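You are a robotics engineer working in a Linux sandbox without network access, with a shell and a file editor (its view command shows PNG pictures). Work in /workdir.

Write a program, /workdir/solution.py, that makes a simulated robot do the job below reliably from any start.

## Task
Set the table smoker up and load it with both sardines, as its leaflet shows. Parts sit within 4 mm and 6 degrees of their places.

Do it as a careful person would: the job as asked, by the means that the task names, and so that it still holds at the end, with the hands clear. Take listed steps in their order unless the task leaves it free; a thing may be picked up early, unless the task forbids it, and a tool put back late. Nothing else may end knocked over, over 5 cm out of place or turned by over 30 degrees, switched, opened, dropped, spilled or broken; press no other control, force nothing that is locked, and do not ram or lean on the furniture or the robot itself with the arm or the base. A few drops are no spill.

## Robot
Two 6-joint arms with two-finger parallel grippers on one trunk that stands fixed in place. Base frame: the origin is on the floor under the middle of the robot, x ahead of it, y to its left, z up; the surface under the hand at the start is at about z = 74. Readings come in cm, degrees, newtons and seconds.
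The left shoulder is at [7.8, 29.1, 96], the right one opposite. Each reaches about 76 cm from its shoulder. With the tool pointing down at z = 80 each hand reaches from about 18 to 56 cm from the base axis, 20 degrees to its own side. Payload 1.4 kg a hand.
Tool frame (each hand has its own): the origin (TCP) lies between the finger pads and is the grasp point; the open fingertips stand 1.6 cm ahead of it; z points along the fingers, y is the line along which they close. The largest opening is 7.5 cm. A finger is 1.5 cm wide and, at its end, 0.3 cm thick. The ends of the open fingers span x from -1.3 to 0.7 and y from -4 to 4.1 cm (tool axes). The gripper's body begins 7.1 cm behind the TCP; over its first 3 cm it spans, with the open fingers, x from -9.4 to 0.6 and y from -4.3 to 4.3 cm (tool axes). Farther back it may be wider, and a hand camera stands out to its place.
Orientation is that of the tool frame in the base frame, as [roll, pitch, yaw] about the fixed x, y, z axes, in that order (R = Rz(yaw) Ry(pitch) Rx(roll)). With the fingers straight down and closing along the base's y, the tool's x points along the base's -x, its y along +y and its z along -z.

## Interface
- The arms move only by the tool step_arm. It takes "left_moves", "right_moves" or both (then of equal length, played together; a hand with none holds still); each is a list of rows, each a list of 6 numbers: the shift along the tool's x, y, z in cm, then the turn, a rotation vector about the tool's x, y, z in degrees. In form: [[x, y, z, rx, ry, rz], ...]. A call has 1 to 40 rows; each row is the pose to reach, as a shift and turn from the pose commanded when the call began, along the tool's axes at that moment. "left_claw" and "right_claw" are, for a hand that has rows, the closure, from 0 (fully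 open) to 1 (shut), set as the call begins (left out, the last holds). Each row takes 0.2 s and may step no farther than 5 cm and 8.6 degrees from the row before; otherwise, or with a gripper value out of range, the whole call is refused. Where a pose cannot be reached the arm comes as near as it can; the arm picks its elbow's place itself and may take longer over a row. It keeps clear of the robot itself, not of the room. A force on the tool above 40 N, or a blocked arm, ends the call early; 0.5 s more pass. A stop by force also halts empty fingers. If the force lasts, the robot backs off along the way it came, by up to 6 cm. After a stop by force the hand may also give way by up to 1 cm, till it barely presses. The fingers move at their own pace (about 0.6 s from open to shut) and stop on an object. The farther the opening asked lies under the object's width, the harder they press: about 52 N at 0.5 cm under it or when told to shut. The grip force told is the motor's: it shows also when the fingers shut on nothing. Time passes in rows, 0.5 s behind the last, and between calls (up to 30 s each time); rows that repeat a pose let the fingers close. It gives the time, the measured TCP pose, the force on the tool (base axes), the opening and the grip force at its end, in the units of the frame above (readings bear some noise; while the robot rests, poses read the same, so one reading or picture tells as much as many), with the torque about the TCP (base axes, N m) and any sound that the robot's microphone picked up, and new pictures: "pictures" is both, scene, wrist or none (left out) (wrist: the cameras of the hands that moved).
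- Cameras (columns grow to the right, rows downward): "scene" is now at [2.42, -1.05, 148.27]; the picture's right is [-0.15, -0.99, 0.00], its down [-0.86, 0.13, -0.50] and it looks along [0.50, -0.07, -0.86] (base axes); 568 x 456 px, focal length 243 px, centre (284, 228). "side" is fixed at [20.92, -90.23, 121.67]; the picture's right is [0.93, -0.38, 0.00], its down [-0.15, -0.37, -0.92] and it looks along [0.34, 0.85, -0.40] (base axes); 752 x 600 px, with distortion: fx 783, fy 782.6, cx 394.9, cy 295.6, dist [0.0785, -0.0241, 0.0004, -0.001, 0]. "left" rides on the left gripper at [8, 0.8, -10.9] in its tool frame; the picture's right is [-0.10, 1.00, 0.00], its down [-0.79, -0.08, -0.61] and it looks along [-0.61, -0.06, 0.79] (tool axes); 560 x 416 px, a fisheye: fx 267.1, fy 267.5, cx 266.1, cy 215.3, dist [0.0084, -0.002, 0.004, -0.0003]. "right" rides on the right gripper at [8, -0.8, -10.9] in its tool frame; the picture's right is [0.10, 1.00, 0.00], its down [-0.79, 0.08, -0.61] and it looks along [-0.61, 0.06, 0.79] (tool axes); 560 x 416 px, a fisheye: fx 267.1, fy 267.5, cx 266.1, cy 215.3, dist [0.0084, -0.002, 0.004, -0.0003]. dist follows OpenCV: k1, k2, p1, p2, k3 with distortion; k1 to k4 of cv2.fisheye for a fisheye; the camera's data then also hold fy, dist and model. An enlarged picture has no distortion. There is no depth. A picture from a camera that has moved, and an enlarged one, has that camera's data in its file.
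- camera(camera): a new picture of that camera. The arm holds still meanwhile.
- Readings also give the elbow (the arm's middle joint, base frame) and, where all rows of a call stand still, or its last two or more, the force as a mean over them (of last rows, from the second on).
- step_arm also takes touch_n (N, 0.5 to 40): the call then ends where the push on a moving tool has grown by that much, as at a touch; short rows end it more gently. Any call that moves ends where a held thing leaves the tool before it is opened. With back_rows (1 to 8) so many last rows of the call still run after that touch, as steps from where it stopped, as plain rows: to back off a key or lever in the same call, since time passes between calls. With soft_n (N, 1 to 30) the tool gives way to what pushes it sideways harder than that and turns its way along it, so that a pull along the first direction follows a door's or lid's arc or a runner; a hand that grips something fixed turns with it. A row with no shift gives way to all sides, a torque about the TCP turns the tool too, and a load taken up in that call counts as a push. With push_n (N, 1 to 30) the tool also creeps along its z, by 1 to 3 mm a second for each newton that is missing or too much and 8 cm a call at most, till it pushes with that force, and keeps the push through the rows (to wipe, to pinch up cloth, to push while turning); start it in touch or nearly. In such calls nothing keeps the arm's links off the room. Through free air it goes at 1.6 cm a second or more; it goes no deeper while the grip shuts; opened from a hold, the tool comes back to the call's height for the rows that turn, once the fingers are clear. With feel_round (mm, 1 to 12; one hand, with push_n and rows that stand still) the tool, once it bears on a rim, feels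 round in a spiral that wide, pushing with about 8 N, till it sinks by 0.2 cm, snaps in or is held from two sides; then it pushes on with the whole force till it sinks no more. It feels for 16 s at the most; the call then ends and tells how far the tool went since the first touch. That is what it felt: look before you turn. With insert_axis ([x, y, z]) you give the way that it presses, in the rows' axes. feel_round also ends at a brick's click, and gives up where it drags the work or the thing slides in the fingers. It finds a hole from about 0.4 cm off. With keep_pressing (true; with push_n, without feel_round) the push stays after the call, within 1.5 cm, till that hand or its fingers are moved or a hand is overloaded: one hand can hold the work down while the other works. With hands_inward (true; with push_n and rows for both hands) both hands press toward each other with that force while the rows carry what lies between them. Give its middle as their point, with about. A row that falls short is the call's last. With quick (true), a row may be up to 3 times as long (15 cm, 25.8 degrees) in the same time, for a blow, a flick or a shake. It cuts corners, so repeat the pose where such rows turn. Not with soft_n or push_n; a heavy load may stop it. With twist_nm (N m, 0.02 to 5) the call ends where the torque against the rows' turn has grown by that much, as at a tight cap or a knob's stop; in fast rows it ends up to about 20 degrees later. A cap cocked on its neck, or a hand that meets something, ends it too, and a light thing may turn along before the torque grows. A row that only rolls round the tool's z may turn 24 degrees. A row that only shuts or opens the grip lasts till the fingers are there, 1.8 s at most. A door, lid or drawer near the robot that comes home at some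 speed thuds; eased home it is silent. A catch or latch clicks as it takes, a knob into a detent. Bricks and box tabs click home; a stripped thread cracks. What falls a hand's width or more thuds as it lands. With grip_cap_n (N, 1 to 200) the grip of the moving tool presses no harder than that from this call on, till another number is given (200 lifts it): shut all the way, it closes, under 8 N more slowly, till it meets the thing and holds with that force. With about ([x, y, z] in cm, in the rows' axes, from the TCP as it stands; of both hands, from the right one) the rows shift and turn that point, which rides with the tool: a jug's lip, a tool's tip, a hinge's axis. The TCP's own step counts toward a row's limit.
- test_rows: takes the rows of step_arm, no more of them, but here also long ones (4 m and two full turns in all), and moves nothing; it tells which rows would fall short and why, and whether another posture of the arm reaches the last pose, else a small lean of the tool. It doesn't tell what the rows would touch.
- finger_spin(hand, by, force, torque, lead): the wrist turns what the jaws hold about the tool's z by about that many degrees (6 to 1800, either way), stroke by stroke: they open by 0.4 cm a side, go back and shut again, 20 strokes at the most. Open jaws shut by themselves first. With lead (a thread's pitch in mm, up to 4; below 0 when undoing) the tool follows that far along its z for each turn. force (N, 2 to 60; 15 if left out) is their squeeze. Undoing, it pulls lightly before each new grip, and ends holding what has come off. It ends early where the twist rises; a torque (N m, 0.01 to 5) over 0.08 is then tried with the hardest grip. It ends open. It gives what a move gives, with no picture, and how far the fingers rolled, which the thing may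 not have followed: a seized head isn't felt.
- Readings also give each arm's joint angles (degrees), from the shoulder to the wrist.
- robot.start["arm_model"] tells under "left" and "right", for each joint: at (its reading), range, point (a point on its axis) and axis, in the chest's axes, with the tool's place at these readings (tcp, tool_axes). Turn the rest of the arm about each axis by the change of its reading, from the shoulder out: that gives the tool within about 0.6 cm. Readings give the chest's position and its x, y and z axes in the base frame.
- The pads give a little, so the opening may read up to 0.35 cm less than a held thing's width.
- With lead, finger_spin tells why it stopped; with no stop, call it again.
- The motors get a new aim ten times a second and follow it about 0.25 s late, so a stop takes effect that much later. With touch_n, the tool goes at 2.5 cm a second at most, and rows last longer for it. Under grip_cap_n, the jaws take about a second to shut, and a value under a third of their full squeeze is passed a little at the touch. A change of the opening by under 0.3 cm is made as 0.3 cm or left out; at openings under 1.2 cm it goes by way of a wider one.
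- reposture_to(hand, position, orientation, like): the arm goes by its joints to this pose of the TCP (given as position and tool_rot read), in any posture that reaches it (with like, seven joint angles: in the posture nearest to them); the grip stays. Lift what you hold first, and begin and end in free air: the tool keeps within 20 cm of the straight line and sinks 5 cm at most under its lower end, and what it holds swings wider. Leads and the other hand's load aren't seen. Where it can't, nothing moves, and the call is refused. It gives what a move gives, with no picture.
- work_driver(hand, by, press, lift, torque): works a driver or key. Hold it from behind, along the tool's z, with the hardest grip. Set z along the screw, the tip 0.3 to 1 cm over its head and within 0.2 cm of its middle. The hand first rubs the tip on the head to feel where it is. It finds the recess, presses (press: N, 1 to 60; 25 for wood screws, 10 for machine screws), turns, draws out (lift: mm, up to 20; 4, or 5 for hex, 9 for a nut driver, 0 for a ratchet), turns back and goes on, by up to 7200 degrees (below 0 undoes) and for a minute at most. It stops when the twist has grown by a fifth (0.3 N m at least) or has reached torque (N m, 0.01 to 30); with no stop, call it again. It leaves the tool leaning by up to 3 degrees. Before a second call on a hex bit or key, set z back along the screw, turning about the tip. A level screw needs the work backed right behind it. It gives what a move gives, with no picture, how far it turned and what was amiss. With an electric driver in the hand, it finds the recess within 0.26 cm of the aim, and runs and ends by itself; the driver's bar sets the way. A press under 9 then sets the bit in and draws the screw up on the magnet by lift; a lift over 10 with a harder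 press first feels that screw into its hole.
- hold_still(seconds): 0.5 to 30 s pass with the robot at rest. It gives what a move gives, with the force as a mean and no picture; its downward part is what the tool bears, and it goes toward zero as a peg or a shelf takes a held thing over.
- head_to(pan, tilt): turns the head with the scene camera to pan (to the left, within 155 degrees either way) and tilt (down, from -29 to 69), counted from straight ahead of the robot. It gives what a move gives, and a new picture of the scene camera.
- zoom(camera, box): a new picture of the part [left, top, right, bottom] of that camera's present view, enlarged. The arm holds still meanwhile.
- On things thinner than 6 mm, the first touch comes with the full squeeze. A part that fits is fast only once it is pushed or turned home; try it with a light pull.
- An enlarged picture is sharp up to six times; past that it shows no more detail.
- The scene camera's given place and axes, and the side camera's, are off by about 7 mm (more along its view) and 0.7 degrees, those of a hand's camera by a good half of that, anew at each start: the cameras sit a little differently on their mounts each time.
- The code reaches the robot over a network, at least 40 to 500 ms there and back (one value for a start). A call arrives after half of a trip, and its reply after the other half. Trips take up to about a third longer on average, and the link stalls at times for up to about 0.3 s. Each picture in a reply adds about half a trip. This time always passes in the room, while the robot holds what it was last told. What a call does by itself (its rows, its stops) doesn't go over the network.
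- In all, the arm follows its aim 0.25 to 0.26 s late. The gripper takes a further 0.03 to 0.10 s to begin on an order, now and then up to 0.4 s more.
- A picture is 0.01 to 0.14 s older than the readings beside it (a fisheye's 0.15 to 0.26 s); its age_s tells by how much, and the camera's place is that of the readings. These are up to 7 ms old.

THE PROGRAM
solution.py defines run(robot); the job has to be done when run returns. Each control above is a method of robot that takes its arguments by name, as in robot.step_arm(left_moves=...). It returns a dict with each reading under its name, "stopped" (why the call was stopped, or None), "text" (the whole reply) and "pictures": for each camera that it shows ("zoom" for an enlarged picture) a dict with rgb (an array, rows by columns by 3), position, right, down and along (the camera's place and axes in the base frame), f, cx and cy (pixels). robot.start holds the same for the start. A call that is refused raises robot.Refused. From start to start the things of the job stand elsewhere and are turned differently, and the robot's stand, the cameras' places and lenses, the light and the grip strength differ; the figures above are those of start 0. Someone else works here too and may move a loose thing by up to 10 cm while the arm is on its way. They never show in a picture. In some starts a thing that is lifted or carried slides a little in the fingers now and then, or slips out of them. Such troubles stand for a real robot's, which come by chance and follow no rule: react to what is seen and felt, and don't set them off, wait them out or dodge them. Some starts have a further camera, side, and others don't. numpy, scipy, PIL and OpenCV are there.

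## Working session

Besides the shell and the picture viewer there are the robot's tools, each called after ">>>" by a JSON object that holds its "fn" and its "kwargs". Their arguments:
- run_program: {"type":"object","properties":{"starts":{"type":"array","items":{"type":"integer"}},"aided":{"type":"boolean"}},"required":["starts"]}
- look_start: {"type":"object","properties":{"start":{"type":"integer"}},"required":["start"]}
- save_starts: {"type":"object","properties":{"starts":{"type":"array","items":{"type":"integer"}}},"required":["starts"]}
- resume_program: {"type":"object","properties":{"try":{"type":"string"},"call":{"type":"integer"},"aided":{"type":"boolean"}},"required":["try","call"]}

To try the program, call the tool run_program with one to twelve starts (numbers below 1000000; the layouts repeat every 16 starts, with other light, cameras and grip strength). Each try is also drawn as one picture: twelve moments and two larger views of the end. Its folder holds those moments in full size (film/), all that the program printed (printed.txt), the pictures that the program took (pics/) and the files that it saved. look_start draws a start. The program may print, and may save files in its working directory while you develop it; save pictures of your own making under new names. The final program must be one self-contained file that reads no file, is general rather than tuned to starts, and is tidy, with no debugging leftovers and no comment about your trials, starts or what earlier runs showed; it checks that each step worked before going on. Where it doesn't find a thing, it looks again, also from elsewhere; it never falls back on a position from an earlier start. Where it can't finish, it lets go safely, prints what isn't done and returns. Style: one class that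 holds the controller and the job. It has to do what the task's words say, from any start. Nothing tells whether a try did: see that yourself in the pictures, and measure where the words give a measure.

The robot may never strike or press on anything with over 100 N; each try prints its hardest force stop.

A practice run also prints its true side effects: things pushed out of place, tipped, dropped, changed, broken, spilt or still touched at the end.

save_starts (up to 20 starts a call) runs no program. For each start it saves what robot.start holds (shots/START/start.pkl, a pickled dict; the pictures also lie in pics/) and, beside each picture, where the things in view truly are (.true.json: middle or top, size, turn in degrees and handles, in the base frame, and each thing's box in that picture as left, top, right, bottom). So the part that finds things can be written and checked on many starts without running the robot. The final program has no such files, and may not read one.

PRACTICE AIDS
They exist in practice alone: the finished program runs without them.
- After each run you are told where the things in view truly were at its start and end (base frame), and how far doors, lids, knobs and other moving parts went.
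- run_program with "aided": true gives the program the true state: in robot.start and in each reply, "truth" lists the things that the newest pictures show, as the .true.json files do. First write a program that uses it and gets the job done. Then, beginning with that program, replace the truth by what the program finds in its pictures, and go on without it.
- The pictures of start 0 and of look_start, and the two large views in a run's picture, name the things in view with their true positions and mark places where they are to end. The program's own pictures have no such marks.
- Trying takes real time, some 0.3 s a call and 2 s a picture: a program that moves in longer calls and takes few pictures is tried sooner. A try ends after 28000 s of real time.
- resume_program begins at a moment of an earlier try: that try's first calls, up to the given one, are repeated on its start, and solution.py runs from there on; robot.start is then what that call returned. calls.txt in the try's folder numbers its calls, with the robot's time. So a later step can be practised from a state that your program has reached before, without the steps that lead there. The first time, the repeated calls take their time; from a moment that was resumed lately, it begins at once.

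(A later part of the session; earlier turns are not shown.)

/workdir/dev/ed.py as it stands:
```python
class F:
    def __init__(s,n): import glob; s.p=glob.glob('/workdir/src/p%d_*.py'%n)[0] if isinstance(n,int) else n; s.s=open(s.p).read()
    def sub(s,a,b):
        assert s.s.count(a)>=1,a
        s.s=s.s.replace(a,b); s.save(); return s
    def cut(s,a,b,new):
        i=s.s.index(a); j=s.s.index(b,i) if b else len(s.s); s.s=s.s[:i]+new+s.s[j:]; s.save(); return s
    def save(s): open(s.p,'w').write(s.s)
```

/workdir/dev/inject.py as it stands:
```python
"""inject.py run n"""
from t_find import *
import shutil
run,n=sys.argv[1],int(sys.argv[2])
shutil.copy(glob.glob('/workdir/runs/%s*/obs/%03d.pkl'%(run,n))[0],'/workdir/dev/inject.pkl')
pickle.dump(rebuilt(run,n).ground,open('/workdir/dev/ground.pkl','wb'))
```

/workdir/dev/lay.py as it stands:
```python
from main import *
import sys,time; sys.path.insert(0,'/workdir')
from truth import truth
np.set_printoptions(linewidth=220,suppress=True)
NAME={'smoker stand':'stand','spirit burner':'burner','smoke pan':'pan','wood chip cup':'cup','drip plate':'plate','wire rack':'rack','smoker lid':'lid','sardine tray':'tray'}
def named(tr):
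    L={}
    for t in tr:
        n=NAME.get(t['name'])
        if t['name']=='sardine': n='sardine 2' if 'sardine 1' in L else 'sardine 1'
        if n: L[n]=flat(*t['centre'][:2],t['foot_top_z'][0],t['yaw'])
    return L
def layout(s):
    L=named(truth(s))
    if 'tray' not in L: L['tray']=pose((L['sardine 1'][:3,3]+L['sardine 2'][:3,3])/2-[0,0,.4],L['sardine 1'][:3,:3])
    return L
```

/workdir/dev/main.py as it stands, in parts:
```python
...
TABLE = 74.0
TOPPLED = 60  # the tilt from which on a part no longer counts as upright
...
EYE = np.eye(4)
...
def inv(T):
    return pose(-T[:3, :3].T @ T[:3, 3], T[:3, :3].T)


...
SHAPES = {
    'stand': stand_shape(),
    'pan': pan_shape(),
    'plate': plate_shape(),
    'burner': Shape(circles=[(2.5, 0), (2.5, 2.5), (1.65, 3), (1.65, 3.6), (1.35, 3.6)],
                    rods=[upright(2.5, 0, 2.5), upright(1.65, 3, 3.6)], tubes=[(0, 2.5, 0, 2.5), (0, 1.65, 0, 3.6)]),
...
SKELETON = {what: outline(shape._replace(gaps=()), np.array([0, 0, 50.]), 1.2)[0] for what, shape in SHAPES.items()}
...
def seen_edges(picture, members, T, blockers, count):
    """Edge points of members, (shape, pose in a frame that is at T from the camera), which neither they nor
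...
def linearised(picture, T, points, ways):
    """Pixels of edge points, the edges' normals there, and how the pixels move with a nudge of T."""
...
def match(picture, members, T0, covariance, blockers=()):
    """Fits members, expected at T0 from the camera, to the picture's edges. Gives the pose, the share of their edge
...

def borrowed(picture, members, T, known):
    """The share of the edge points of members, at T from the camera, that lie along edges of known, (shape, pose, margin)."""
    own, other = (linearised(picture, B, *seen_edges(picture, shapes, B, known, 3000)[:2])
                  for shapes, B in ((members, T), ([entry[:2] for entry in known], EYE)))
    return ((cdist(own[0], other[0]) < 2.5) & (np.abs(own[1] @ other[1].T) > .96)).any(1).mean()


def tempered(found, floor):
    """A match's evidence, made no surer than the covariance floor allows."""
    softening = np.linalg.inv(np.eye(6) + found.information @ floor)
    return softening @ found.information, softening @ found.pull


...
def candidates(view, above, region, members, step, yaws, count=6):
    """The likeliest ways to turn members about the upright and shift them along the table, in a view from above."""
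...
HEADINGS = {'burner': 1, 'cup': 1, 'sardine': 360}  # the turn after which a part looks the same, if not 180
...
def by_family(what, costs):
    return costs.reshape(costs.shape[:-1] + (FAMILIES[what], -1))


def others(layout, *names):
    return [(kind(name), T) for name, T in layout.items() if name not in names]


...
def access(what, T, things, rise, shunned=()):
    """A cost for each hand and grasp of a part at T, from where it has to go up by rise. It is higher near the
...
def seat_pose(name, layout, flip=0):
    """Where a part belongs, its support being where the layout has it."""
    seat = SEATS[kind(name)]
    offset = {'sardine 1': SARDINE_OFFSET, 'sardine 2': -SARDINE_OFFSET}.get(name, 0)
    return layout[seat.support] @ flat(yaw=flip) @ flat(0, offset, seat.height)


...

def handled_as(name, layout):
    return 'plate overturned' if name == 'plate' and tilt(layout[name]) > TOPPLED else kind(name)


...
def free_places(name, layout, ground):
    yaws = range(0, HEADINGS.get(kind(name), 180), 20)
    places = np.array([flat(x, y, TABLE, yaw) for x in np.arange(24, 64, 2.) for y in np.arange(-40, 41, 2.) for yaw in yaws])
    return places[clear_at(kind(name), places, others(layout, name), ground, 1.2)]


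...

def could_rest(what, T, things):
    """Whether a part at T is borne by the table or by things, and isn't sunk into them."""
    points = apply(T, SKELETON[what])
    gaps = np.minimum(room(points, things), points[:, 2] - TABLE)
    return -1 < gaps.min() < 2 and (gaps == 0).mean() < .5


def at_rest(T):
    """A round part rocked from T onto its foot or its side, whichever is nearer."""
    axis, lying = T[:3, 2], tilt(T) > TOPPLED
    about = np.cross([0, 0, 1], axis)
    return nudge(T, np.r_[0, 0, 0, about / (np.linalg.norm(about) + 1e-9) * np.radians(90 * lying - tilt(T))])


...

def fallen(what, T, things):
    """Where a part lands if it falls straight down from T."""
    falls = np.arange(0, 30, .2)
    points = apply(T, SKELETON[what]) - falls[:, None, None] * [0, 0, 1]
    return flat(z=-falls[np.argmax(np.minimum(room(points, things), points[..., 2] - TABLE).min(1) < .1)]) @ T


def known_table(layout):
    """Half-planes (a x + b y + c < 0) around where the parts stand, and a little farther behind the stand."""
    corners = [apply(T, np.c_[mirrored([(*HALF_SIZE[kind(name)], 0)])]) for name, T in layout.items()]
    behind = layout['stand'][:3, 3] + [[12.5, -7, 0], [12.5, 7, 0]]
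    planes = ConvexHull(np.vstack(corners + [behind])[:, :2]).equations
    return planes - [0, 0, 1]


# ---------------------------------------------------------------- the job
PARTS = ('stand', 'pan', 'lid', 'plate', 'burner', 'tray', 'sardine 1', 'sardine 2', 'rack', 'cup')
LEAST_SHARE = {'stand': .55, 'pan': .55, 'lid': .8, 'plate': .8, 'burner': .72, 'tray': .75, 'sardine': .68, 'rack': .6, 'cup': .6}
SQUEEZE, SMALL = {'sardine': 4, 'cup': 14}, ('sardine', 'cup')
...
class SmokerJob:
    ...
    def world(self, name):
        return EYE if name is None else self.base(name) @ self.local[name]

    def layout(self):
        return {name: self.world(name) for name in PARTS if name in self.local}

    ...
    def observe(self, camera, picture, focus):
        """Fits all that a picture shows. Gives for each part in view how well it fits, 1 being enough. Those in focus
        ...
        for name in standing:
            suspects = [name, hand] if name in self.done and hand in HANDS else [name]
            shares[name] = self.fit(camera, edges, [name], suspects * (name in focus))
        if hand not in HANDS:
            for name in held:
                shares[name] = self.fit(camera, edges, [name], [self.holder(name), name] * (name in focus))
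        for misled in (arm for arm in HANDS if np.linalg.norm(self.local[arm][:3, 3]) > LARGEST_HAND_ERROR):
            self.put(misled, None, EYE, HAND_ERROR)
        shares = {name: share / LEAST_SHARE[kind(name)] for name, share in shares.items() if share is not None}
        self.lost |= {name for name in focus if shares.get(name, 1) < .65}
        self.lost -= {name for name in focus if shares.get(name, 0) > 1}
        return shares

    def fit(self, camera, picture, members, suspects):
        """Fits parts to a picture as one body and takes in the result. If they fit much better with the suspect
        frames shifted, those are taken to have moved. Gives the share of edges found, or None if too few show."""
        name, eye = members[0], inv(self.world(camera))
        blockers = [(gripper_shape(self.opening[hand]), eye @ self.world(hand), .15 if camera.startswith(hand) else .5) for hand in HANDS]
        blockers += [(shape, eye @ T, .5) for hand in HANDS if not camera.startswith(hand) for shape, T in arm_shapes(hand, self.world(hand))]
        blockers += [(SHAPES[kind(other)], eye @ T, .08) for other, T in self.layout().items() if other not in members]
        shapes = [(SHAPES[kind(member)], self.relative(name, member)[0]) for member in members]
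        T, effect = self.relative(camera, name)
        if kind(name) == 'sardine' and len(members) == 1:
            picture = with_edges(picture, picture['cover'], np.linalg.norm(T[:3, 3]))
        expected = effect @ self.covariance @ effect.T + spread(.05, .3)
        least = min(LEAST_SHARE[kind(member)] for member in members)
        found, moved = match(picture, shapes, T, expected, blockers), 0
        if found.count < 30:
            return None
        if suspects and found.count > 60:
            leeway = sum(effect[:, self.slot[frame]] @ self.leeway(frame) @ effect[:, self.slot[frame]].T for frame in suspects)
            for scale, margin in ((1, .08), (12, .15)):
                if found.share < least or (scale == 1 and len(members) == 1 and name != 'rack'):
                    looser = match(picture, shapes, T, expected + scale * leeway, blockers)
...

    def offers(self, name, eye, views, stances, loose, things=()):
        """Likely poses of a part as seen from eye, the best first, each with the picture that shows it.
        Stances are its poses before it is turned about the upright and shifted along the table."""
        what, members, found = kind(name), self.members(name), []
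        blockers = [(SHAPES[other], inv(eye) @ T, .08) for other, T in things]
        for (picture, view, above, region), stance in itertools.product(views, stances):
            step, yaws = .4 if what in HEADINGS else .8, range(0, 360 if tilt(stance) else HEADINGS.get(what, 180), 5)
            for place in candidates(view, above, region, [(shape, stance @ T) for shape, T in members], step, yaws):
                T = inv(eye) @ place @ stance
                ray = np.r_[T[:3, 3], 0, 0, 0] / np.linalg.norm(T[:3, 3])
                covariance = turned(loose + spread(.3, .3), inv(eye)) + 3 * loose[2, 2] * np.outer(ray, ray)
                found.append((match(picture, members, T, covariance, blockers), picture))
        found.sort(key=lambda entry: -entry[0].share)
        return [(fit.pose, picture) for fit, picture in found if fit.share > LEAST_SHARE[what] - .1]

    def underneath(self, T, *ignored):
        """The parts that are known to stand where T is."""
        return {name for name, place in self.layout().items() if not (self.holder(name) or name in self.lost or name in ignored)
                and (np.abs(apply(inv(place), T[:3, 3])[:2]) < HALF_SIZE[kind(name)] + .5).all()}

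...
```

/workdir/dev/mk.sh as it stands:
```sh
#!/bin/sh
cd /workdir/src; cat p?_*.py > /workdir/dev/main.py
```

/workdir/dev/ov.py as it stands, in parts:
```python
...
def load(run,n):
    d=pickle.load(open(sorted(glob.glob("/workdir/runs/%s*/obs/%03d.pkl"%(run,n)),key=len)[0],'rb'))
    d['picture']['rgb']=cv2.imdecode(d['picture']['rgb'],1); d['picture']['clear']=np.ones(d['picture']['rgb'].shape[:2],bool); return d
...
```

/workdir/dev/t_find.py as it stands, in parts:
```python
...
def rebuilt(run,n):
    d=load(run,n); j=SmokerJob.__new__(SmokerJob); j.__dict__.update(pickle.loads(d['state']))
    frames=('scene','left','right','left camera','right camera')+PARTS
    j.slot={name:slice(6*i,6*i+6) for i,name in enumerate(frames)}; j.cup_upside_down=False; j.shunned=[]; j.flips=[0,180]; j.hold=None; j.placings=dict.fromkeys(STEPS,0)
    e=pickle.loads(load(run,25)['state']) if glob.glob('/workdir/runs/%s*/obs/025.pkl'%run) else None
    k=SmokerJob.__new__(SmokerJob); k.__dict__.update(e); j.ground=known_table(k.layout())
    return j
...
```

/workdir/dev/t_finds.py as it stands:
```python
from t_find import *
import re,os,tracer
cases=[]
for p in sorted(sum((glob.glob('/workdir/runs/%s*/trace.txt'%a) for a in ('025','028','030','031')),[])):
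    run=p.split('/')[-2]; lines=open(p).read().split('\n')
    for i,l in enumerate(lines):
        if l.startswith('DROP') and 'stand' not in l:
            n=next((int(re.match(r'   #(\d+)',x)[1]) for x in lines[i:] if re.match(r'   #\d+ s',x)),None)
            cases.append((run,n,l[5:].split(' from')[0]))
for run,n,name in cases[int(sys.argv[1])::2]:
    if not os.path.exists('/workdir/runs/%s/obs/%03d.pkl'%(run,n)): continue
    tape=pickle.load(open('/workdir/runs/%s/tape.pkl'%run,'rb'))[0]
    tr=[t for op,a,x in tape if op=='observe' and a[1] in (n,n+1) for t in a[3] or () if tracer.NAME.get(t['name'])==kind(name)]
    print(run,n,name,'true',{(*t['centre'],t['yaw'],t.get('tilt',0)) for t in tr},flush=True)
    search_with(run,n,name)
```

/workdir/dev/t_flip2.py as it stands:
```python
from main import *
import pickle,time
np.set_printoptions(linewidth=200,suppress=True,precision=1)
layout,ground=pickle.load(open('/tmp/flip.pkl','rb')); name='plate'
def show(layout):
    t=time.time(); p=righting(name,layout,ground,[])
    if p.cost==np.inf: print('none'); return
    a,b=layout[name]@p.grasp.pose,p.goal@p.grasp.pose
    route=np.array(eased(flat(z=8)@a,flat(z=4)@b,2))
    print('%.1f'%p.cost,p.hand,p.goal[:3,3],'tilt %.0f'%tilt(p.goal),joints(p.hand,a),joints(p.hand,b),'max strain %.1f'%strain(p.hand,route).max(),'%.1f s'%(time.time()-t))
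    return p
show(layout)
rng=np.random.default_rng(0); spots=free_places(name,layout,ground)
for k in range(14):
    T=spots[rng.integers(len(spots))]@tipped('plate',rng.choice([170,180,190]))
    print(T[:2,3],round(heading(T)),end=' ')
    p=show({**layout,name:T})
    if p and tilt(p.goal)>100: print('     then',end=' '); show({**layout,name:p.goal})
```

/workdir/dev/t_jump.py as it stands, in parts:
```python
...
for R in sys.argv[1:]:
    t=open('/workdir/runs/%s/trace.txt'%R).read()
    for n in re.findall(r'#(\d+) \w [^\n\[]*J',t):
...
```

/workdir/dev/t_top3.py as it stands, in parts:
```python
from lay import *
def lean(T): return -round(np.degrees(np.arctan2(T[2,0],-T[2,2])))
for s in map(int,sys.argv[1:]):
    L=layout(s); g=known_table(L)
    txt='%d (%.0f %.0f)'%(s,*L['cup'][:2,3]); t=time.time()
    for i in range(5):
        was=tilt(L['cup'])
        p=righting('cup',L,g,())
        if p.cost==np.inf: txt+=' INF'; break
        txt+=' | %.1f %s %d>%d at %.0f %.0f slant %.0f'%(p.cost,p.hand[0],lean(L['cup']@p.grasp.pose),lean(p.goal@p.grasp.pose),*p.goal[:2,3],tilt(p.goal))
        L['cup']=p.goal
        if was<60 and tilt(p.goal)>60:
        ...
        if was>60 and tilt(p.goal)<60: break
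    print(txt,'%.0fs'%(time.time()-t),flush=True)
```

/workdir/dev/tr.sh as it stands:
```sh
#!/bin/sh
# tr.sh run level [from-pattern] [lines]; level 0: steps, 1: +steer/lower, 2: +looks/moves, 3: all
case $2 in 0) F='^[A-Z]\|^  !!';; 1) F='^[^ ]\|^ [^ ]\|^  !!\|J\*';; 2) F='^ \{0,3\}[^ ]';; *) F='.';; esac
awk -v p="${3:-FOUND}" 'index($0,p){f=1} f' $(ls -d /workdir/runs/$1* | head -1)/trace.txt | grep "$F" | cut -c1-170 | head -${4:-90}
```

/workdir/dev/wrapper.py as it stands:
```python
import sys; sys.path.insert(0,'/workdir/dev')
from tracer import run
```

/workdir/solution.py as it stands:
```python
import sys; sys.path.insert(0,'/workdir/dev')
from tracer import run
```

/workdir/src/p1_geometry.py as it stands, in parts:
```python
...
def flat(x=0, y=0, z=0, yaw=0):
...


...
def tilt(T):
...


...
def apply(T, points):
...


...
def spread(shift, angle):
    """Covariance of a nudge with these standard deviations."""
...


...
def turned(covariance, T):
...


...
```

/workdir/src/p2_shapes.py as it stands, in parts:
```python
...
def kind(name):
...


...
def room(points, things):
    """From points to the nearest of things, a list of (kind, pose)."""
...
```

```bash
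cd /workdir/dev; cat > _e.py <<'EOF'
from ed import F
f=F(4)
f.cut('def could_rest(','def at_rest(','''def fallen(what, T, things):
    """Where a part lands if it falls straight down from T."""
    falls = np.arange(0, 30, .2)
    points = apply(T, SKELETON[what]) - falls[:, None, None] * [0, 0, 1]
    return flat(z=-falls[np.argmax(np.minimum(room(points, things), points[..., 2] - TABLE).min(1) < .1)]) @ T


def could_rest(what, T, things):
    """Whether a part at T is borne by the table or by things, and isn't sunk into them."""
    points = apply(T, SKELETON[what])
    sunk = points[:, 2].min() < TABLE - 1 or (room(points + [0, 0, 1], things) == 0).mean() > .35
    return not sunk and T[2, 3] - fallen(what, T, things)[2, 3] < 2


''')
i=f.s.rindex('def fallen('); j=f.s.index('def known_table(')
f.s=f.s[:i]+f.s[j:]; f.save()
f.sub('''def handled_as(name, layout):
    return 'plate overturned' if name == 'plate' and tilt(layout[name]) > TOPPLED else kind(name)
''','''def handled_as(name, T):
    return 'plate overturned' if name == 'plate' and tilt(T) > TOPPLED else kind(name)
''')
f.sub("handled_as(name, layout)","handled_as(name, layout[name])")
f=F(3)
f.cut('def borrowed(','def tempered(','''def borrowed(picture, members, T, known):
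    """The share of the edge points of members, at T from the camera, that lie along edges of known things."""
    blockers = [(shape, B, -.02) for shape, B in known]
    own, other = (linearised(picture, B, *seen_edges(picture, shapes, B, blockers, 3000)[:2]) for shapes, B in ((members, T), (known, EYE)))
    return ((cdist(own[0], other[0]) < 2.5) & (np.abs(own[1] @ other[1].T) > .96)).any(1).mean()


''')
f=F(5)
f.sub("""LEAST_SHARE = {'stand': .55, 'pan': .55, 'lid': .8, 'plate': .8, 'burner': .72, 'tray': .75, 'sardine': .68, 'rack': .6, 'cup': .6}""",
"""LEAST_SHARE = {'stand': .55, 'pan': .55, 'lid': .8, 'plate': .8, 'plate overturned': .64, 'burner': .72, 'tray': .75,
               'sardine': .68, 'rack': .6, 'cup': .6}""")
f.sub("share / LEAST_SHARE[kind(name)] for name","share / self.least_share(name) for name")
f.sub("least = min(LEAST_SHARE[kind(member)] for member in members)","least = min(map(self.least_share, members))")
f.sub('''    def fit(self, camera''','''    def least_share(self, name):
        return LEAST_SHARE[handled_as(name, self.world(name))]

    def fit(self, camera''')
f.cut("    def offers(","    def underneath(",'''    def offers(self, name, eye, views, stances, loose, things=()):
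        """Likely poses of a part as seen from eye, the best first, each with the picture that shows it. Stances are its
        poses before it is turned about the upright and shifted along the table. The edges of things don't count for it."""
        what, members, found = kind(name), self.members(name), []
        known = [(SHAPES[other], inv(eye) @ T) for other, T in things]
        for (picture, view, above, region), stance in itertools.product(views, stances):
            step, yaws = .4 if what in HEADINGS else .8, range(0, 360 if tilt(stance) else HEADINGS.get(what, 180), 5)
            least = LEAST_SHARE[handled_as(name, stance)] - .1
            for place in candidates(view, above, region, [(shape, stance @ T) for shape, T in members], step, yaws):
                T = inv(eye) @ place @ stance
                ray = np.r_[T[:3, 3], 0, 0, 0] / np.linalg.norm(T[:3, 3])
                covariance = turned(loose + spread(.3, .3), inv(eye)) + 3 * loose[2, 2] * np.outer(ray, ray)
                fit = match(picture, members, T, covariance, [(*thing, .08) for thing in known])
                share = fit.share - (.7 * borrowed(picture, members, fit.pose, known) if known and fit.share > least else 0)
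                found += [(share, fit.pose, picture)] * bool(share > least)
        return [offer for _, *offer in sorted(found, key=lambda entry: -entry[0])]

''')
EOF
python3 _e.py; sh mk.sh; grep -n "kind(n)\]" tracer.py | head -3;  (OMP_NUM_THREADS=1 python3 t_finds.py 0 > /tmp/f0.txt 2>&1 &  OMP_NUM_THREADS=1 python3 t_finds.py 1 > /tmp/f1.txt 2>&1; wait); cat /tmp/f0.txt /tmp/f1.txt | cut -c1-150 | grep -A7 "start6[678]\|start78"
```

```text
10:def centre(s,n): return apply(s.world(n),[0,0,MID[kind(n)]])
12:    c=[t for t in truth or () if NAME.get(t['name'])==kind(n)]
65:        txt=' '.join('%s%s%s%.0f'%(n[:3]+n[-1]*(' ' in n),'J'*(n in s.jumps),'*' if n in focus else ' ',100*v*LEAST_SHARE[kind(n)]) for n,v in sh.items() if n in focus or v<.6)
028_start67 156 sardine 1 true {(33.6, -2.2, 75.2, -100.0, 0), (42.5, -4.2, 85.5, -105.0, 163)}
  confirm sardine 1 [39.6 -3.1 84.6] -91 tilt 2 True
028_start67 sardine 1 at [41.5 -4.9 88.4] heading -91 tilt 17 3 s
028_start90 128 plate true {(58.5, -34.8, 75.7, -46.0, 0)}
  confirm plate [ 58.7 -34.3  74. ] 134 tilt 0 True
028_start90 plate at [ 58.7 -34.2  75.7] heading 134 tilt 0 3 s
030_start67 66 sardine 2 true {(47.3, -3.6, 85.6, 78.0, 31), (42.6, -4.1, 85.3, 84.0, 167)}
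  confirm sardine 2 [ 62.7 -10.6  74. ] -94 tilt 0 False
  confirm sardine 2 [38.3 -2.5 74. ] 79 tilt 0 False
  confirm sardine 2 [38.3 -2.  74. ] 81 tilt 0 False
  confirm sardine 2 [54.5  0.7 83.7] 60 tilt 21 True
030_start67 sardine 2 at [55.2  0.8 85.6] heading 64 tilt 25 20 s
031_start68 187 plate true {(45.7, -7.2, 82.7, -109.0, 4)}
  confirm plate [19.2  9.9 79. ] 89 tilt 86 True
031_start68 plate at [21.   9.9 78.9] heading 89 tilt 86 45 s
025_start45 135 rack true {(36.7, -23.5, 75.5, -85.0, 0)}
  confirm rack [ 36.7 -23.7  74. ] 95 tilt 0 True
025_start45 rack at [ 36.7 -23.6  75.7] heading 95 tilt 0 2 s
028_start54 206 lid true {(35.4, 30.6, 75.9, 90.0, 0)}
  confirm lid [34.8 31.2 74. ] 90 tilt 0 True
028_start54 lid at [34.8 31.1 75.7] heading 90 tilt 0 2 s
028_start64 126 plate true {(56.3, -33.9, 75.7, -75.0, 0)}
--
028_start67 48 pan true {(52.1, 29.9, 77.9, 78.0, 0)}
  confirm pan [52.8 29.8 74. ] 78 tilt 0 True
028_start67 pan at [52.8 29.8 75.7] heading 78 tilt 0 2 s
028_start90 96 cup true {(38.0, -18.0, 75.0, -90.0, 0)}
  confirm cup [ 38.2 -17.6  74. ] -0 tilt 0 True
028_start90 cup at [ 38.2 -17.6  75.7] heading -0 tilt 0 1 s
030_start67 7 sardine 1 true {(33.6, -2.2, 75.2, -100.0, 0), (43.3, -4.5, 85.3, 99.0, 167)}
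  confirm sardine 1 [63.1 -7.1 74. ] -89 tilt 0 True
030_start67 sardine 1 at [61.8 -5.  75.7] heading -92 tilt 0 5 s
031_start66 108 plate true {(42.5, -8.8, 85.3, -95.0, 24)}
  confirm plate [41.9 -9.6 84.1] 85 tilt 25 True
031_start66 plate at [42.  -8.9 85.5] heading 85 tilt 25 41 s
031_start78 110 plate true {(53.0, -33.3, 75.7, -156.0, 180)}
  confirm plate [ 53.5 -32.6  77.5] -156 tilt 179 True
031_start78 plate at [ 53.5 -32.7  75.9] heading -156 tilt 179 45 s
```

```bash
cd /workdir/dev; sh tr.sh 031_start68 2 "#186" 12 | cut -c1-150; cat > _t.py <<'EOF'
from t_find import *
# share of a part that is NOT there, supposed at its seat, in close-ups of the pan
import re
for run in ('031_start65','031_start69','031_start70','031_start72','031_start76','031_start77','031_start79','031_start80'):
    lines=open('/workdir/runs/%s/trace.txt'%run).read().split('\n'); out=[]
    for i,l in enumerate(lines):
        m=re.match(r'SEATED (pan|cup|plate|rack|sardine \d) ',l)
        if m:
            n=int(next(re.match(r'   #(\d+) s',x)[1] for x in lines[i::-1] if re.match(r'   #\d+ s',x)))
            j=rebuilt(run,n); p=load(run,n)['picture']; name=STEPS[STEPS.index(m[1])+1]
            T=seat_pose(name,j.layout()); j.put(name,None,T,spread(.3,3)); j.unsure.add(name)
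            s=j.observe('scene',p,[name]).get(name,0)
            out.append('%s %.2f'%(name[:3],s))
    print(run,out,flush=True)
EOF
OMP_NUM_THREADS=1 python3 _t.py
```

```text
   #186 r pla*51 [-.01 -.06 .09][0.4 -0.1 -0.1] 
TROUBLE the right hand was stopped: stopped in row 4 (right hand): the held thing left the tool; t
  move r 22 dq [-58.2 -14.4 6.4 43.0 45.5 -61.9] qerr [0.4 0.2 0.5 -0.3 0.1 0.3] err [-.08 .21 -.30] F [-4 2 -3]
   #187 s   
   #188 s   
   #189 s pla*53 [-.00 .00 -.00][-0.0 -0.0 0.0] 
   #190 s sar2*86 [-.00 -.00 .00][0.0 0.0 0.0] 
   #191 s pan*79 sta*77 [.00 .00 -.00][-0.0 -0.0 0.0] err[-.03 .00 -.08]-0.0
  move l 15 dq [-33.0 23.3 -29.2 5.9 3.9 -31.4] qerr [0.2 0.1 0.3 -0.2 -0.1 0.3] err [.01 .11 -.16] F [-6 3 -3]
   #192 l   
  move l 10 dq [0.4 5.5 -7.2 -21.0 1.6 -0.3] qerr [-0.0 0.5 -0.5 -0.2 0.2 -0.2] err [.27 -.05 -.08] F [-4 2 -1]
   #193 l   
031_start65 ['cup 0.93', 'pla 0.76', 'rac 0.59', 'sar 0.17', 'sar 0.00', 'lid 0.43']
031_start69 ['cup 1.07', 'pla 0.99', 'rac 0.64', 'sar 0.21', 'sar 0.00', 'lid 0.55']
031_start70 ['cup 1.04', 'pla 0.92', 'rac 0.70', 'sar 0.09', 'sar 0.85', 'lid 0.50']
031_start72 ['cup 0.86', 'pla 0.61', 'rac 0.55', 'sar 0.14', 'sar 0.00', 'lid 0.62']
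031_start76 ['cup 0.99', 'pla 0.53', 'rac 0.62', 'sar 0.11', 'sar 0.00', 'lid 0.54']
031_start77 ['cup 0.96', 'pla 0.74', 'rac 0.68', 'sar 0.22', 'sar 0.00', 'lid 0.29']
031_start79 ['cup 0.88', 'pla 0.85', 'rac 0.60', 'sar 0.08', 'sar 1.11', 'lid 0.35']
031_start80 ['cup 1.08', 'pla 0.57', 'rac 0.62', 'sar 0.08', 'sar 0.00', 'lid 0.44']
```

```bash
cd /workdir/dev; sh tr.sh 031_start68 2 "#193" 16 | cut -c1-150; cat > _e.py <<'EOF'
from ed import F
f=F(5)
f.sub("""            least = LEAST_SHARE[handled_as(name, stance)] - .1
""","")
f.sub("what, members, found = kind(name), self.members(name), []\n        known","what, members, least, found = kind(name), self.members(name), LEAST_SHARE[kind(name)] - .1, []\n        known")
EOF
python3 _e.py; sh mk.sh
```

```text
   #193 l   
  move l 19 dq [33.0 -30.2 36.6 13.9 -6.3 31.7] qerr [0.1 -1.4 0.7 0.1 0.0 -0.0] err [-.37 -.06 .25] F [5 1 1]
  move r 15 dq [32.4 26.3 -31.7 6.8 2.4 31.0] qerr [-0.0 -0.1 0.4 0.1 0.7 -0.3] err [-.21 .11 -.02] F [-7 -3 -2]
   #194 r pla 32  
  move r 11 dq [0.2 11.5 -21.1 -10.8 -6.3 -1.0] qerr [-0.0 -0.0 -0.2 -0.1 -0.7 0.3] err [.18 -.18 .13] F [-10 -3 -4]
   #195 r pla 9  
   #196 r pla*81 [.86 -.89 .97][1.2 5.4 3.0] 
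FOUND pla[45 -9]71 missing 
  move r 19 dq [-30.9 -34.7 50.7 5.0 5.3 -30.6] qerr [0.0 -0.7 0.6 0.1 -0.3 -0.1] err [-.32 -.01 .09] F [5 -0 2]
   #197 s pan*81 sta*78 pla*67 [-.35 .01 .53][1.1 0.2 0.0] err[-.22 -.21 .06]0.7
PICK plate right lean 15 [-0.2 0.0 4.3] side -110 t=956
  move r 24 dq [45.4 39.1 -44.1 -3.7 13.2 -26.3] qerr [0.0 -0.4 0.7 -0.4 0.2 0.1] err [-.14 .01 -.03] F [7 4 2]
  grip right 2.8 -> 2.83 0.0
   #198 r plaJ*96 [-1.37 .87 .61][-1.5 -0.6 0.5] 
  move r 9 dq [-1.0 3.3 5.6 -9.8 0.9 0.2] qerr [0.1 0.7 -0.9 0.6 -0.1 -0.1] err [.09 .05 -.11] F [-2 -0 2]
   #199 r pla*99 [-.19 -.11 -.10][0.2 -0.3 0.2] 
```

>>> {"fn": "resume_program", "kwargs": {"try": "031_start78", "call": 284, "aided": true}}

```text
start 78: the program ran to its end; ended at 839 s after 153 calls; force stops 0; side effects: none; picture: runs/034_start78/film.png
truly, at the start (base frame, cm): smoker stand middle [52.0, -6.0, 77.7], turned -84.0 degrees; spirit burner middle [40.6, -16.3, 75.8], turned -90.0 degrees; smoke pan middle [55.3, 18.1, 77.9], turned -79.0 degrees; wood chip cup middle [33.3, -21.1, 75.0], turned 170.0 degrees; drip plate middle [55.0, -25.6, 75.7], turned 171.0 degrees; wire rack middle [34.9, -35.8, 75.5], turned -25.0 degrees; sardine middle [32.1, -2.1, 75.2], turned -90.0 degrees; sardine middle [37.7, -2.1, 75.2], turned -90.0 degrees; smoker lid middle [35.3, 17.3, 75.9], turned -89.0 degrees; sardine tray middle [34.9, -2.1, 74.4], turned -90.0 degrees
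truly, at the end (base frame, cm): smoker stand middle [49.8, -6.4, 77.7], turned -110.0 degrees; spirit burner middle [49.7, -6.5, 76.4], turned -114.0 degrees; smoke pan middle [49.9, -6.3, 84.1], turned -110.0 degrees; drip plate middle [50.0, -6.1, 82.3], turned -109.0 degrees; wire rack middle [34.9, -35.8, 75.5], turned -25.0 degrees; sardine middle [32.0, -2.1, 75.2], turned -91.0 degrees; sardine middle [37.6, -2.1, 75.2], turned -91.0 degrees; smoker lid middle [35.3, 17.3, 75.9], turned -89.0 degrees; wall clamp middle [37.4, -53.3, 76.5], turned 0.0 degrees; end wall middle [42.2, -54.0, 78.5], turned -90.0 degrees; long wall middle [47.0, -58.5, 78.5], turned -90.0 degrees; wall clamp middle [37.4, -63.7, 76.5], turned 0.0 degrees; end wall middle [42.2, -63.0, 78.5], turned -90.0 degrees; draining rack middle [44.6, -58.5, 75.0], turned -90.0 degrees; long wall middle [51.8, -58.5, 78.5], turned -90.0 degrees; sardine tray middle [34.8, -2.1, 74.4], turned -91.0 degrees
done 4 looks 67 real 387 [(605, 'put plate'), (638, 'right  35 (right hand): held thing left tool; '), (795, 'reseat plate'), (813, 'right hand does not get where it should'), (834, 'The smoker is set up and loaded.')]
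```

```bash
cd /workdir; sh dev/tr.sh 034_start78 1 "FOUND" 60 | cut -c1-150
```

```text
FOUND pla[54 -33]-156 missing 
PICK plate right lean -130 [7.5 4.7 0.3] side 114 t=539
   #3 r plaJ*101 [-.08 .06 -.04][-1.0 -0.5 -0.1] 
 steer right 1 [.03 .13] side 0.14 z[-.05 -.04]
 lower right 0.1 5 [.05 -.02] side 0.06 z[-.02 .00] F [-1 0 3]
PUT plate [42.9 -21.7 78.2] 160
   #7 r plaJ*87 [.08 -.35 -.10][4.2 0.8 0.2] 
   #10 s plaJ*94 handJ* [-1.96 -2.43 -2.53][21.0 -45.8 29.6] 
DROP plate from 77.7 [41.8 -24.8 77.7]
TROUBLE the right hand was stopped: stopped in row 35 (right hand): the held thing left the tool; 
 relax right
   #14 s cup 26 staJ*89 [-.84 -.44 .29][-0.0 0.6 1.0] 
FOUND pla[47 -22]162 missing 
PICK plate right lean 30 [0.5 0.0 4.3] side 162 t=654
 steer right 1 [.14 -.10] side 0.19 z[-.19 -.15]
 lower right 0.1 2 [.01 -.00] side 0.04 z[.03 .06] F [-0 -0 2]
SEAT plate far [50.4 -5.8 80.6] strain 0.0
   #23 r pla*91 panJ*65 handJ* [-.01 .01 .01][-0.1 -0.1 -0.0] 
 steer plate 0 [-.02 -.09] side 0.10 z[-.04 -.00]
 lower plate 6.5 4 [.07 .01] side 0.09 z[-.60 -.22] F [10 3 0]
   #29 r pla*92 panJ*90 handJ* [-.00 -.00 -.00][-0.0 -0.0 -0.0] 
 lower plate 4.5 3 [.15 .11] side 0.20 z[-.33 -.01] F [-0 -1 1]
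   #32 s pan*82 sta*90 plaJ*89 handJ* [-.22 .21 .48][0.9 -2.0 1.5] err[.02 -.00 -.38]-0.1
   #34 s pan*81 sta*89 plaJ*79 handJ* [.09 .08 .07][-1.1 1.6 -1.0] err[-.02 .16 .12]0.2
 steer plate 5 [.01 .01] side 0.04 z[-.44 -.29]
 lower plate 2.7 3 [.17 .10] side 0.22 z[-.50 -.06] F [1 -0 2]
   #38 s pan*84 sta*90 plaJ*91 handJ* [-.17 .04 .18][1.0 -2.1 1.5] err[.04 -.04 -.17]-0.1
 lower plate 0.8 3 [.03 .00] side 0.05 z[-.22 -.18] F [-0 -0 1]
 steer plate 0 [.03 .12] side 0.15 z[-.11 .52]
 lower plate 0.1 1 [-.19 .01] side 0.20 z[-.10 .16] F [2 1 3]
 relax right
UNSEATED plate [.25 .02 .11 .22] true [0.2 0.1 0.1 1.0 0.0] err[.04 .04 -.05 -.78]
PICK plate right lean 30 [0.5 0.0 4.3] side -109 t=766
 steer right 1 [.03 -.04] side 0.05 z[-.01 .01]
 lower right 0.1 2 [-.04 .03] side 0.06 z[-.11 -.06] F [-2 -0 2]
SEAT plate NEAR [50.4 -5.7 80.6] strain 0.0
   #57 s pan*85 sta*90 plaJ*100 handJ* [-.13 -.15 -.13][0.8 -2.0 1.1] err[.12 -.08 .19]-0.0
   #58 r pla*93 panJ*71 sta*88 handJ* [.02 -.16 -.02][1.6 0.2 0.2] 
   #61 s pan*84 sta*91 plaJ*96 handJ* [-.16 -.45 -1.13][0.6 -2.6 1.8] err[.02 .25 1.23]-1.0
TROUBLE the right hand does not get where it should
 lower right 0.0 3 [-.21 -.14] side 0.26 z[7.27 7.27] F [-4 -2 2]
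 relax right
   #62 r plaJ*97 [.12 -.61 .00][2.0 -0.2 -0.1] 
SEATED plate [.23 .01 .15 .36] true [0.2 -0.0 0.1 1.0 0.0] err[.02 .04 -.08 -.64]
TROUBLE The smoker is set up and loaded.
END
```

View /workdir/runs/034_start78/film.png

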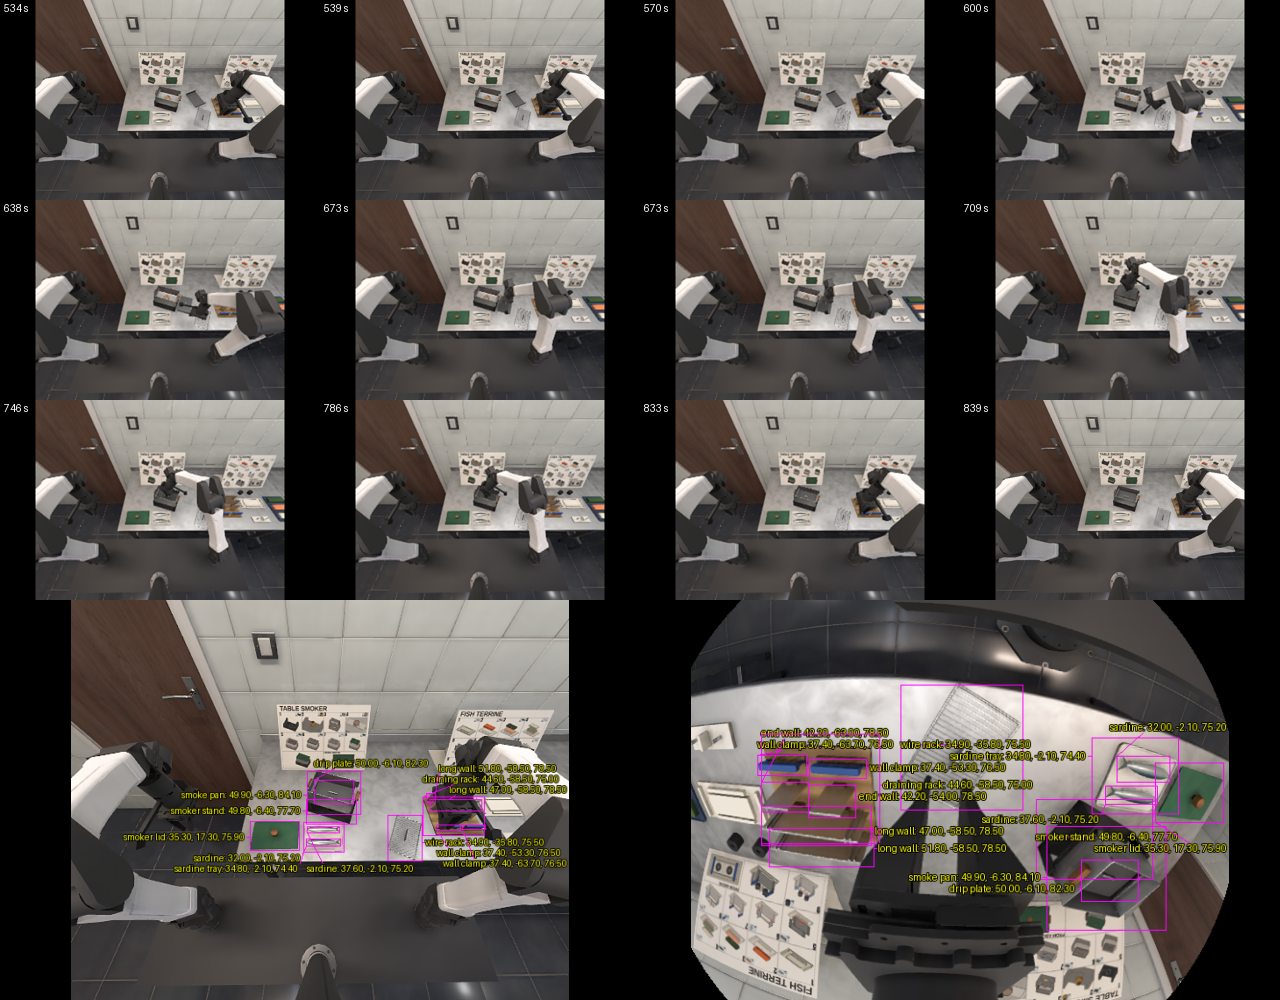

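```bash
cd /workdir; sh dev/tr.sh 034_start78 3 "#6 " 22 | cut -c1-150; cd dev; python3 ov.py 034_start78 a.png c3 k.75 6 7 8 9 10 11
```

```text
   #6 r pla*115 [.01 -.02 .01][0.3 -0.3 -0.2] 
PUT plate [42.9 -21.7 78.2] 160
  move r 66 dq [-29.1 3.7 31.1 -31.1 119.8 32.7] qerr [-1.2 -1.4 -1.0 -3.7 15.6 -3.4] err [-.38 -.76 5.31] F [-7 -6 10]
   #7 r plaJ*87 [.08 -.35 -.10][4.2 0.8 0.2] 
   #8 s pla*90 [-.17 -.12 .12][0.2 0.2 0.1] 
  move r 14 dq [-0.4 1.7 -2.5 16.1 -19.0 -10.5] qerr [-1.1 -0.2 0.0 -0.5 1.1 -0.2] err [.23 -.52 .39] F [-3 -5 4]
   #9 r pla*31 sta 12 [-.00 .00 .00][0.0 -0.0 -0.0] 
   #10 s plaJ*94 handJ* [-1.96 -2.43 -2.53][21.0 -45.8 29.6] 
DROP plate from 77.7 [41.8 -24.8 77.7]
TROUBLE the right hand was stopped: stopped in row 35 (right hand): the held thing left the tool; 
 relax right
  grip right 2.0 -> 2.0 0.1
  move r 12 dq [2.2 -6.6 -7.4 14.4 0.1 2.2] qerr [1.2 0.8 1.2 2.6 -9.6 -2.0] err [-1.62 -2.58 -.68] F [-1 -0 -1]
   #11 r pla*22 [.61 .92 -.82][4.1 -1.0 2.7] 
  move r 28 dq [-29.4 3.7 -27.5 21.3 21.3 -134.4] qerr [0.1 1.0 0.1 0.3 -1.2 3.5] err [-.25 .03 -.37] F [-5 1 -3]
   #12 s cup 32  
   #13 s cup 33 pla 24  
   #14 s cup 26 staJ*89 [-.84 -.44 .29][-0.0 0.6 1.0] 
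   #15 s pla*27 [.00 -.00 .00][-0.0 -0.0 -0.0] 
   #16 s cup*62 pan*78 pla 21 sta*90 [-.06 -.01 -.00][0.0 -0.0 -0.0] err[.14 .02 -.07]0.0
   #17 s pla*97 [.11 .02 .41][0.3 0.0 -0.1] 
FOUND pla[47 -22]162 missing 
```

View /workdir/v/a.png

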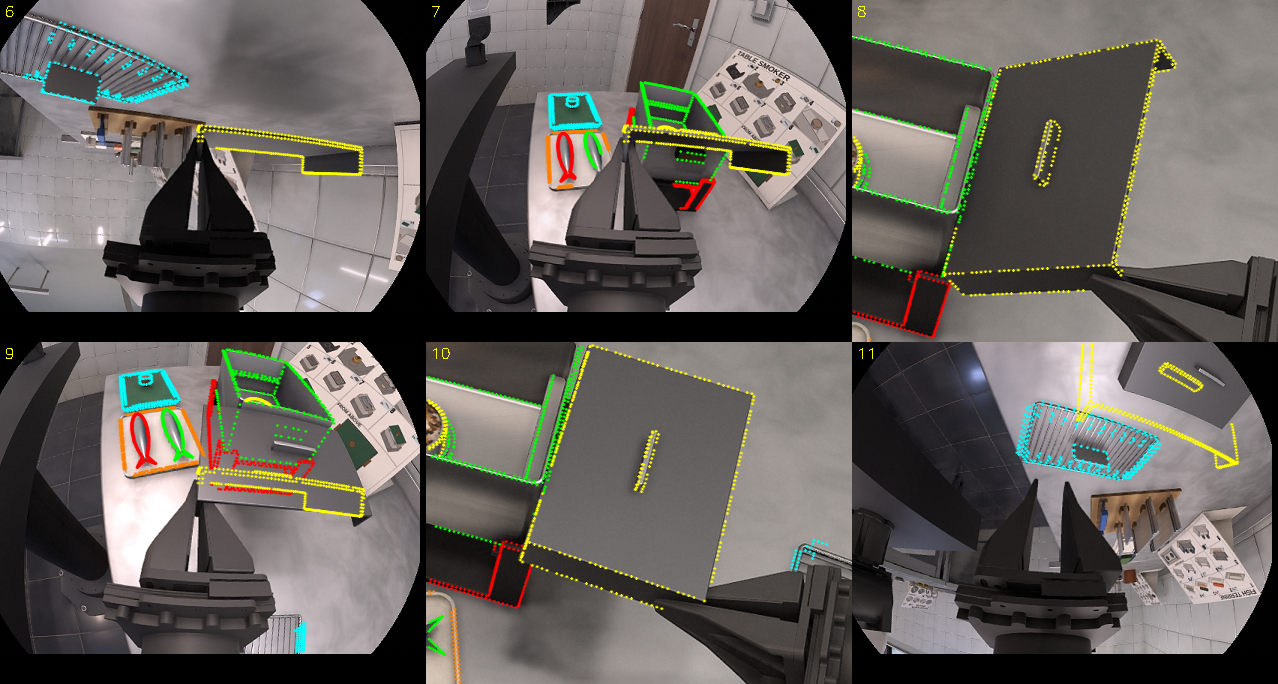

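```bash
cd /workdir/dev; cat > _e.py <<'EOF'
from ed import F
f=F(4)
f.sub("flat(y=-2.5 * (slant == 58))","flat(y=-1.5 * (slant == 58))")
f.sub('''        onward = np.minimum(onward, cost + there.min(0))
''','''        rest += 3 * np.maximum(2 - room(apply(places, SKELETON[what]), things).min(1), 0)
        onward = np.minimum(onward, cost + there.min(0))
''')
f.sub('''    what, held, spots = kind(name), handled_as(name, layout[name]), free_places(name, layout, ground)
    pick = by_family(held, access(held, layout[name], others(layout, name), 3)).min(-1)
''','''    what, held, things = kind(name), handled_as(name, layout[name]), others(layout, name)
    pick, spots = by_family(held, access(held, layout[name], things, 3)).min(-1), free_places(name, layout, ground)
''')
EOF
python3 _e.py; sh mk.sh; OMP_NUM_THREADS=1 python3 t_flip2.py | cut -c1-60 | head -12 & OMP_NUM_THREADS=1 python3 t_top3.py 0 1 2 3 4 5; wait
```

```text
0 (31 -18) | 1.7 r 45>-35 at 32 -18 slant 80 | 5.9 l -25>41 at 36 -16 slant 25 35s
1 (31 -6) | 2.3 r 50>-30 at 28 -2 slant 80 | 4.6 l -25>43 at 38 40 slant 25 39s
2 (27 -12) | 2.0 r 45>-35 at 26 -10 slant 80 | 4.7 l -25>41 at 40 8 slant 25 40s
3 (57 -16) | 3.1 r 50>-30 at 30 16 slant 80 | 4.6 l -25>47 at 40 -12 slant 25 40s
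3.9 right [ 36.5 -20.6  78.2] tilt 58 [ 13.2  37.7 115.9  14
[54. 18.] 20 6.5 left [52.5 17.4 78.2] tilt 58 [  0.5  36.2 
[52. 20.] 20 8.2 left [50.  20.  77.4] tilt 180 [-13.   37.3
     then 4.4 right [ 42.5 -22.6  78.2] tilt 58 [ 52.3  57.8
[52. 14.] 20 8.2 left [ 38.  -22.   77.4] tilt 180 [-14.1  3
     then 3.9 right [ 36.5 -20.6  78.2] tilt 58 [-13.7  35.8
[ 46. -26.] 160 7.9 right [ 38.  -22.   77.4] tilt 180 [  2.
     then 3.9 right [ 36.5 -20.6  78.2] tilt 58 [-13.7  35.8
[50. 18.] 80 3.9 right [ 36.5 -20.6  78.2] tilt 58 [ 55.5  6
[ 54. -28.] 40 3.8 right [ 36.5 -20.6  78.2] tilt 58 [ 12.4 
[52. 20.] 0 8.2 left [50.  20.  77.4] tilt 180 [-10.6  38.8 
     then 4.4 right [ 42.5 -22.6  78.2] tilt 58 [ 52.3  57.8
4 (32 -13) | 1.5 r 45>-35 at 38 -14 slant 80 | 5.9 r -15>51 at 40 -16 slant 25 40s
5 (26 -4) | 1.6 r 45>-35 at 34 -16 slant 80 | 4.7 r 50>-16 at 40 -16 slant 25 32s
```

```bash
cd /workdir/dev; python3 inject.py 031_start66 108
```

```text
(no output)
```

>>> {"fn": "resume_program", "kwargs": {"try": "031_start66", "call": 261, "aided": true}}

```text
start 66: the program ran to its end; ended at 585 s after 73 calls; force stops 0; side effects: none; picture: runs/035_start66/film.png
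truly, at the start (base frame, cm): smoker stand middle [50.1, -5.3, 77.7], turned 116.0 degrees; spirit burner middle [35.4, -12.3, 75.8], turned -86.0 degrees; smoke pan middle [45.0, 23.3, 77.9], turned -99.0 degrees; wood chip cup middle [27.3, -11.8, 75.0], turned -71.0 degrees; drip plate middle [52.0, -28.1, 75.7], turned -163.0 degrees; wire rack middle [31.6, -31.2, 75.5], turned -115.0 degrees; sardine middle [26.3, 1.8, 75.2], turned -90.0 degrees; sardine middle [31.9, 1.8, 75.2], turned -90.0 degrees; smoker lid middle [28.2, 21.9, 75.9], turned -84.0 degrees; sardine tray middle [29.1, 1.8, 74.4], turned -90.0 degrees; wall clamp middle [32.4, -48.3, 76.5], turned 0.0 degrees; end wall middle [37.2, -49.0, 78.5], turned -90.0 degrees; table smoker leaflet middle [74.0, -7.1, 87.3], turned -95.0 degrees
truly, at the end (base frame, cm): smoker stand middle [42.8, -5.6, 77.7], turned 86.0 degrees; spirit burner middle [42.9, -5.6, 76.4], turned -42.0 degrees; smoke pan middle [42.8, -5.7, 84.1], turned -94.0 degrees; wood chip cup middle [42.8, -5.7, 81.6], turned -166.0 degrees; drip plate middle [42.6, -5.7, 82.3], turned -94.0 degrees; wire rack middle [31.6, -31.2, 75.5], turned -115.0 degrees; sardine middle [26.3, 1.8, 75.2], turned -90.0 degrees; sardine middle [31.9, 1.8, 75.2], turned -90.0 degrees; smoker lid middle [28.2, 21.9, 75.9], turned -84.0 degrees; wall clamp middle [32.4, -48.3, 76.5], turned 0.0 degrees; end wall middle [37.2, -49.0, 78.5], turned -90.0 degrees; long wall middle [42.0, -53.5, 78.5], turned -90.0 degrees; end wall middle [37.2, -58.0, 78.5], turned -90.0 degrees; wall clamp middle [32.4, -58.7, 76.5], turned 0.0 degrees; draining rack middle [39.6, -53.5, 75.0], turned -90.0 degrees; long wall middle [46.8, -53.5, 78.5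], turned -90.0 degrees
done 4 looks 30 real 181 [(581, 'The smoker is set up and loaded.')]
```

```bash
cd /workdir/dev; rm -f inject.pkl limit drops; sh mk.sh; cp main.py /tmp/main_036.py; cp wrapper.py ../solution.py; df -h /workdir | tail -1
```

```text
/dev/vda        252G   20G   62G  24% /
```

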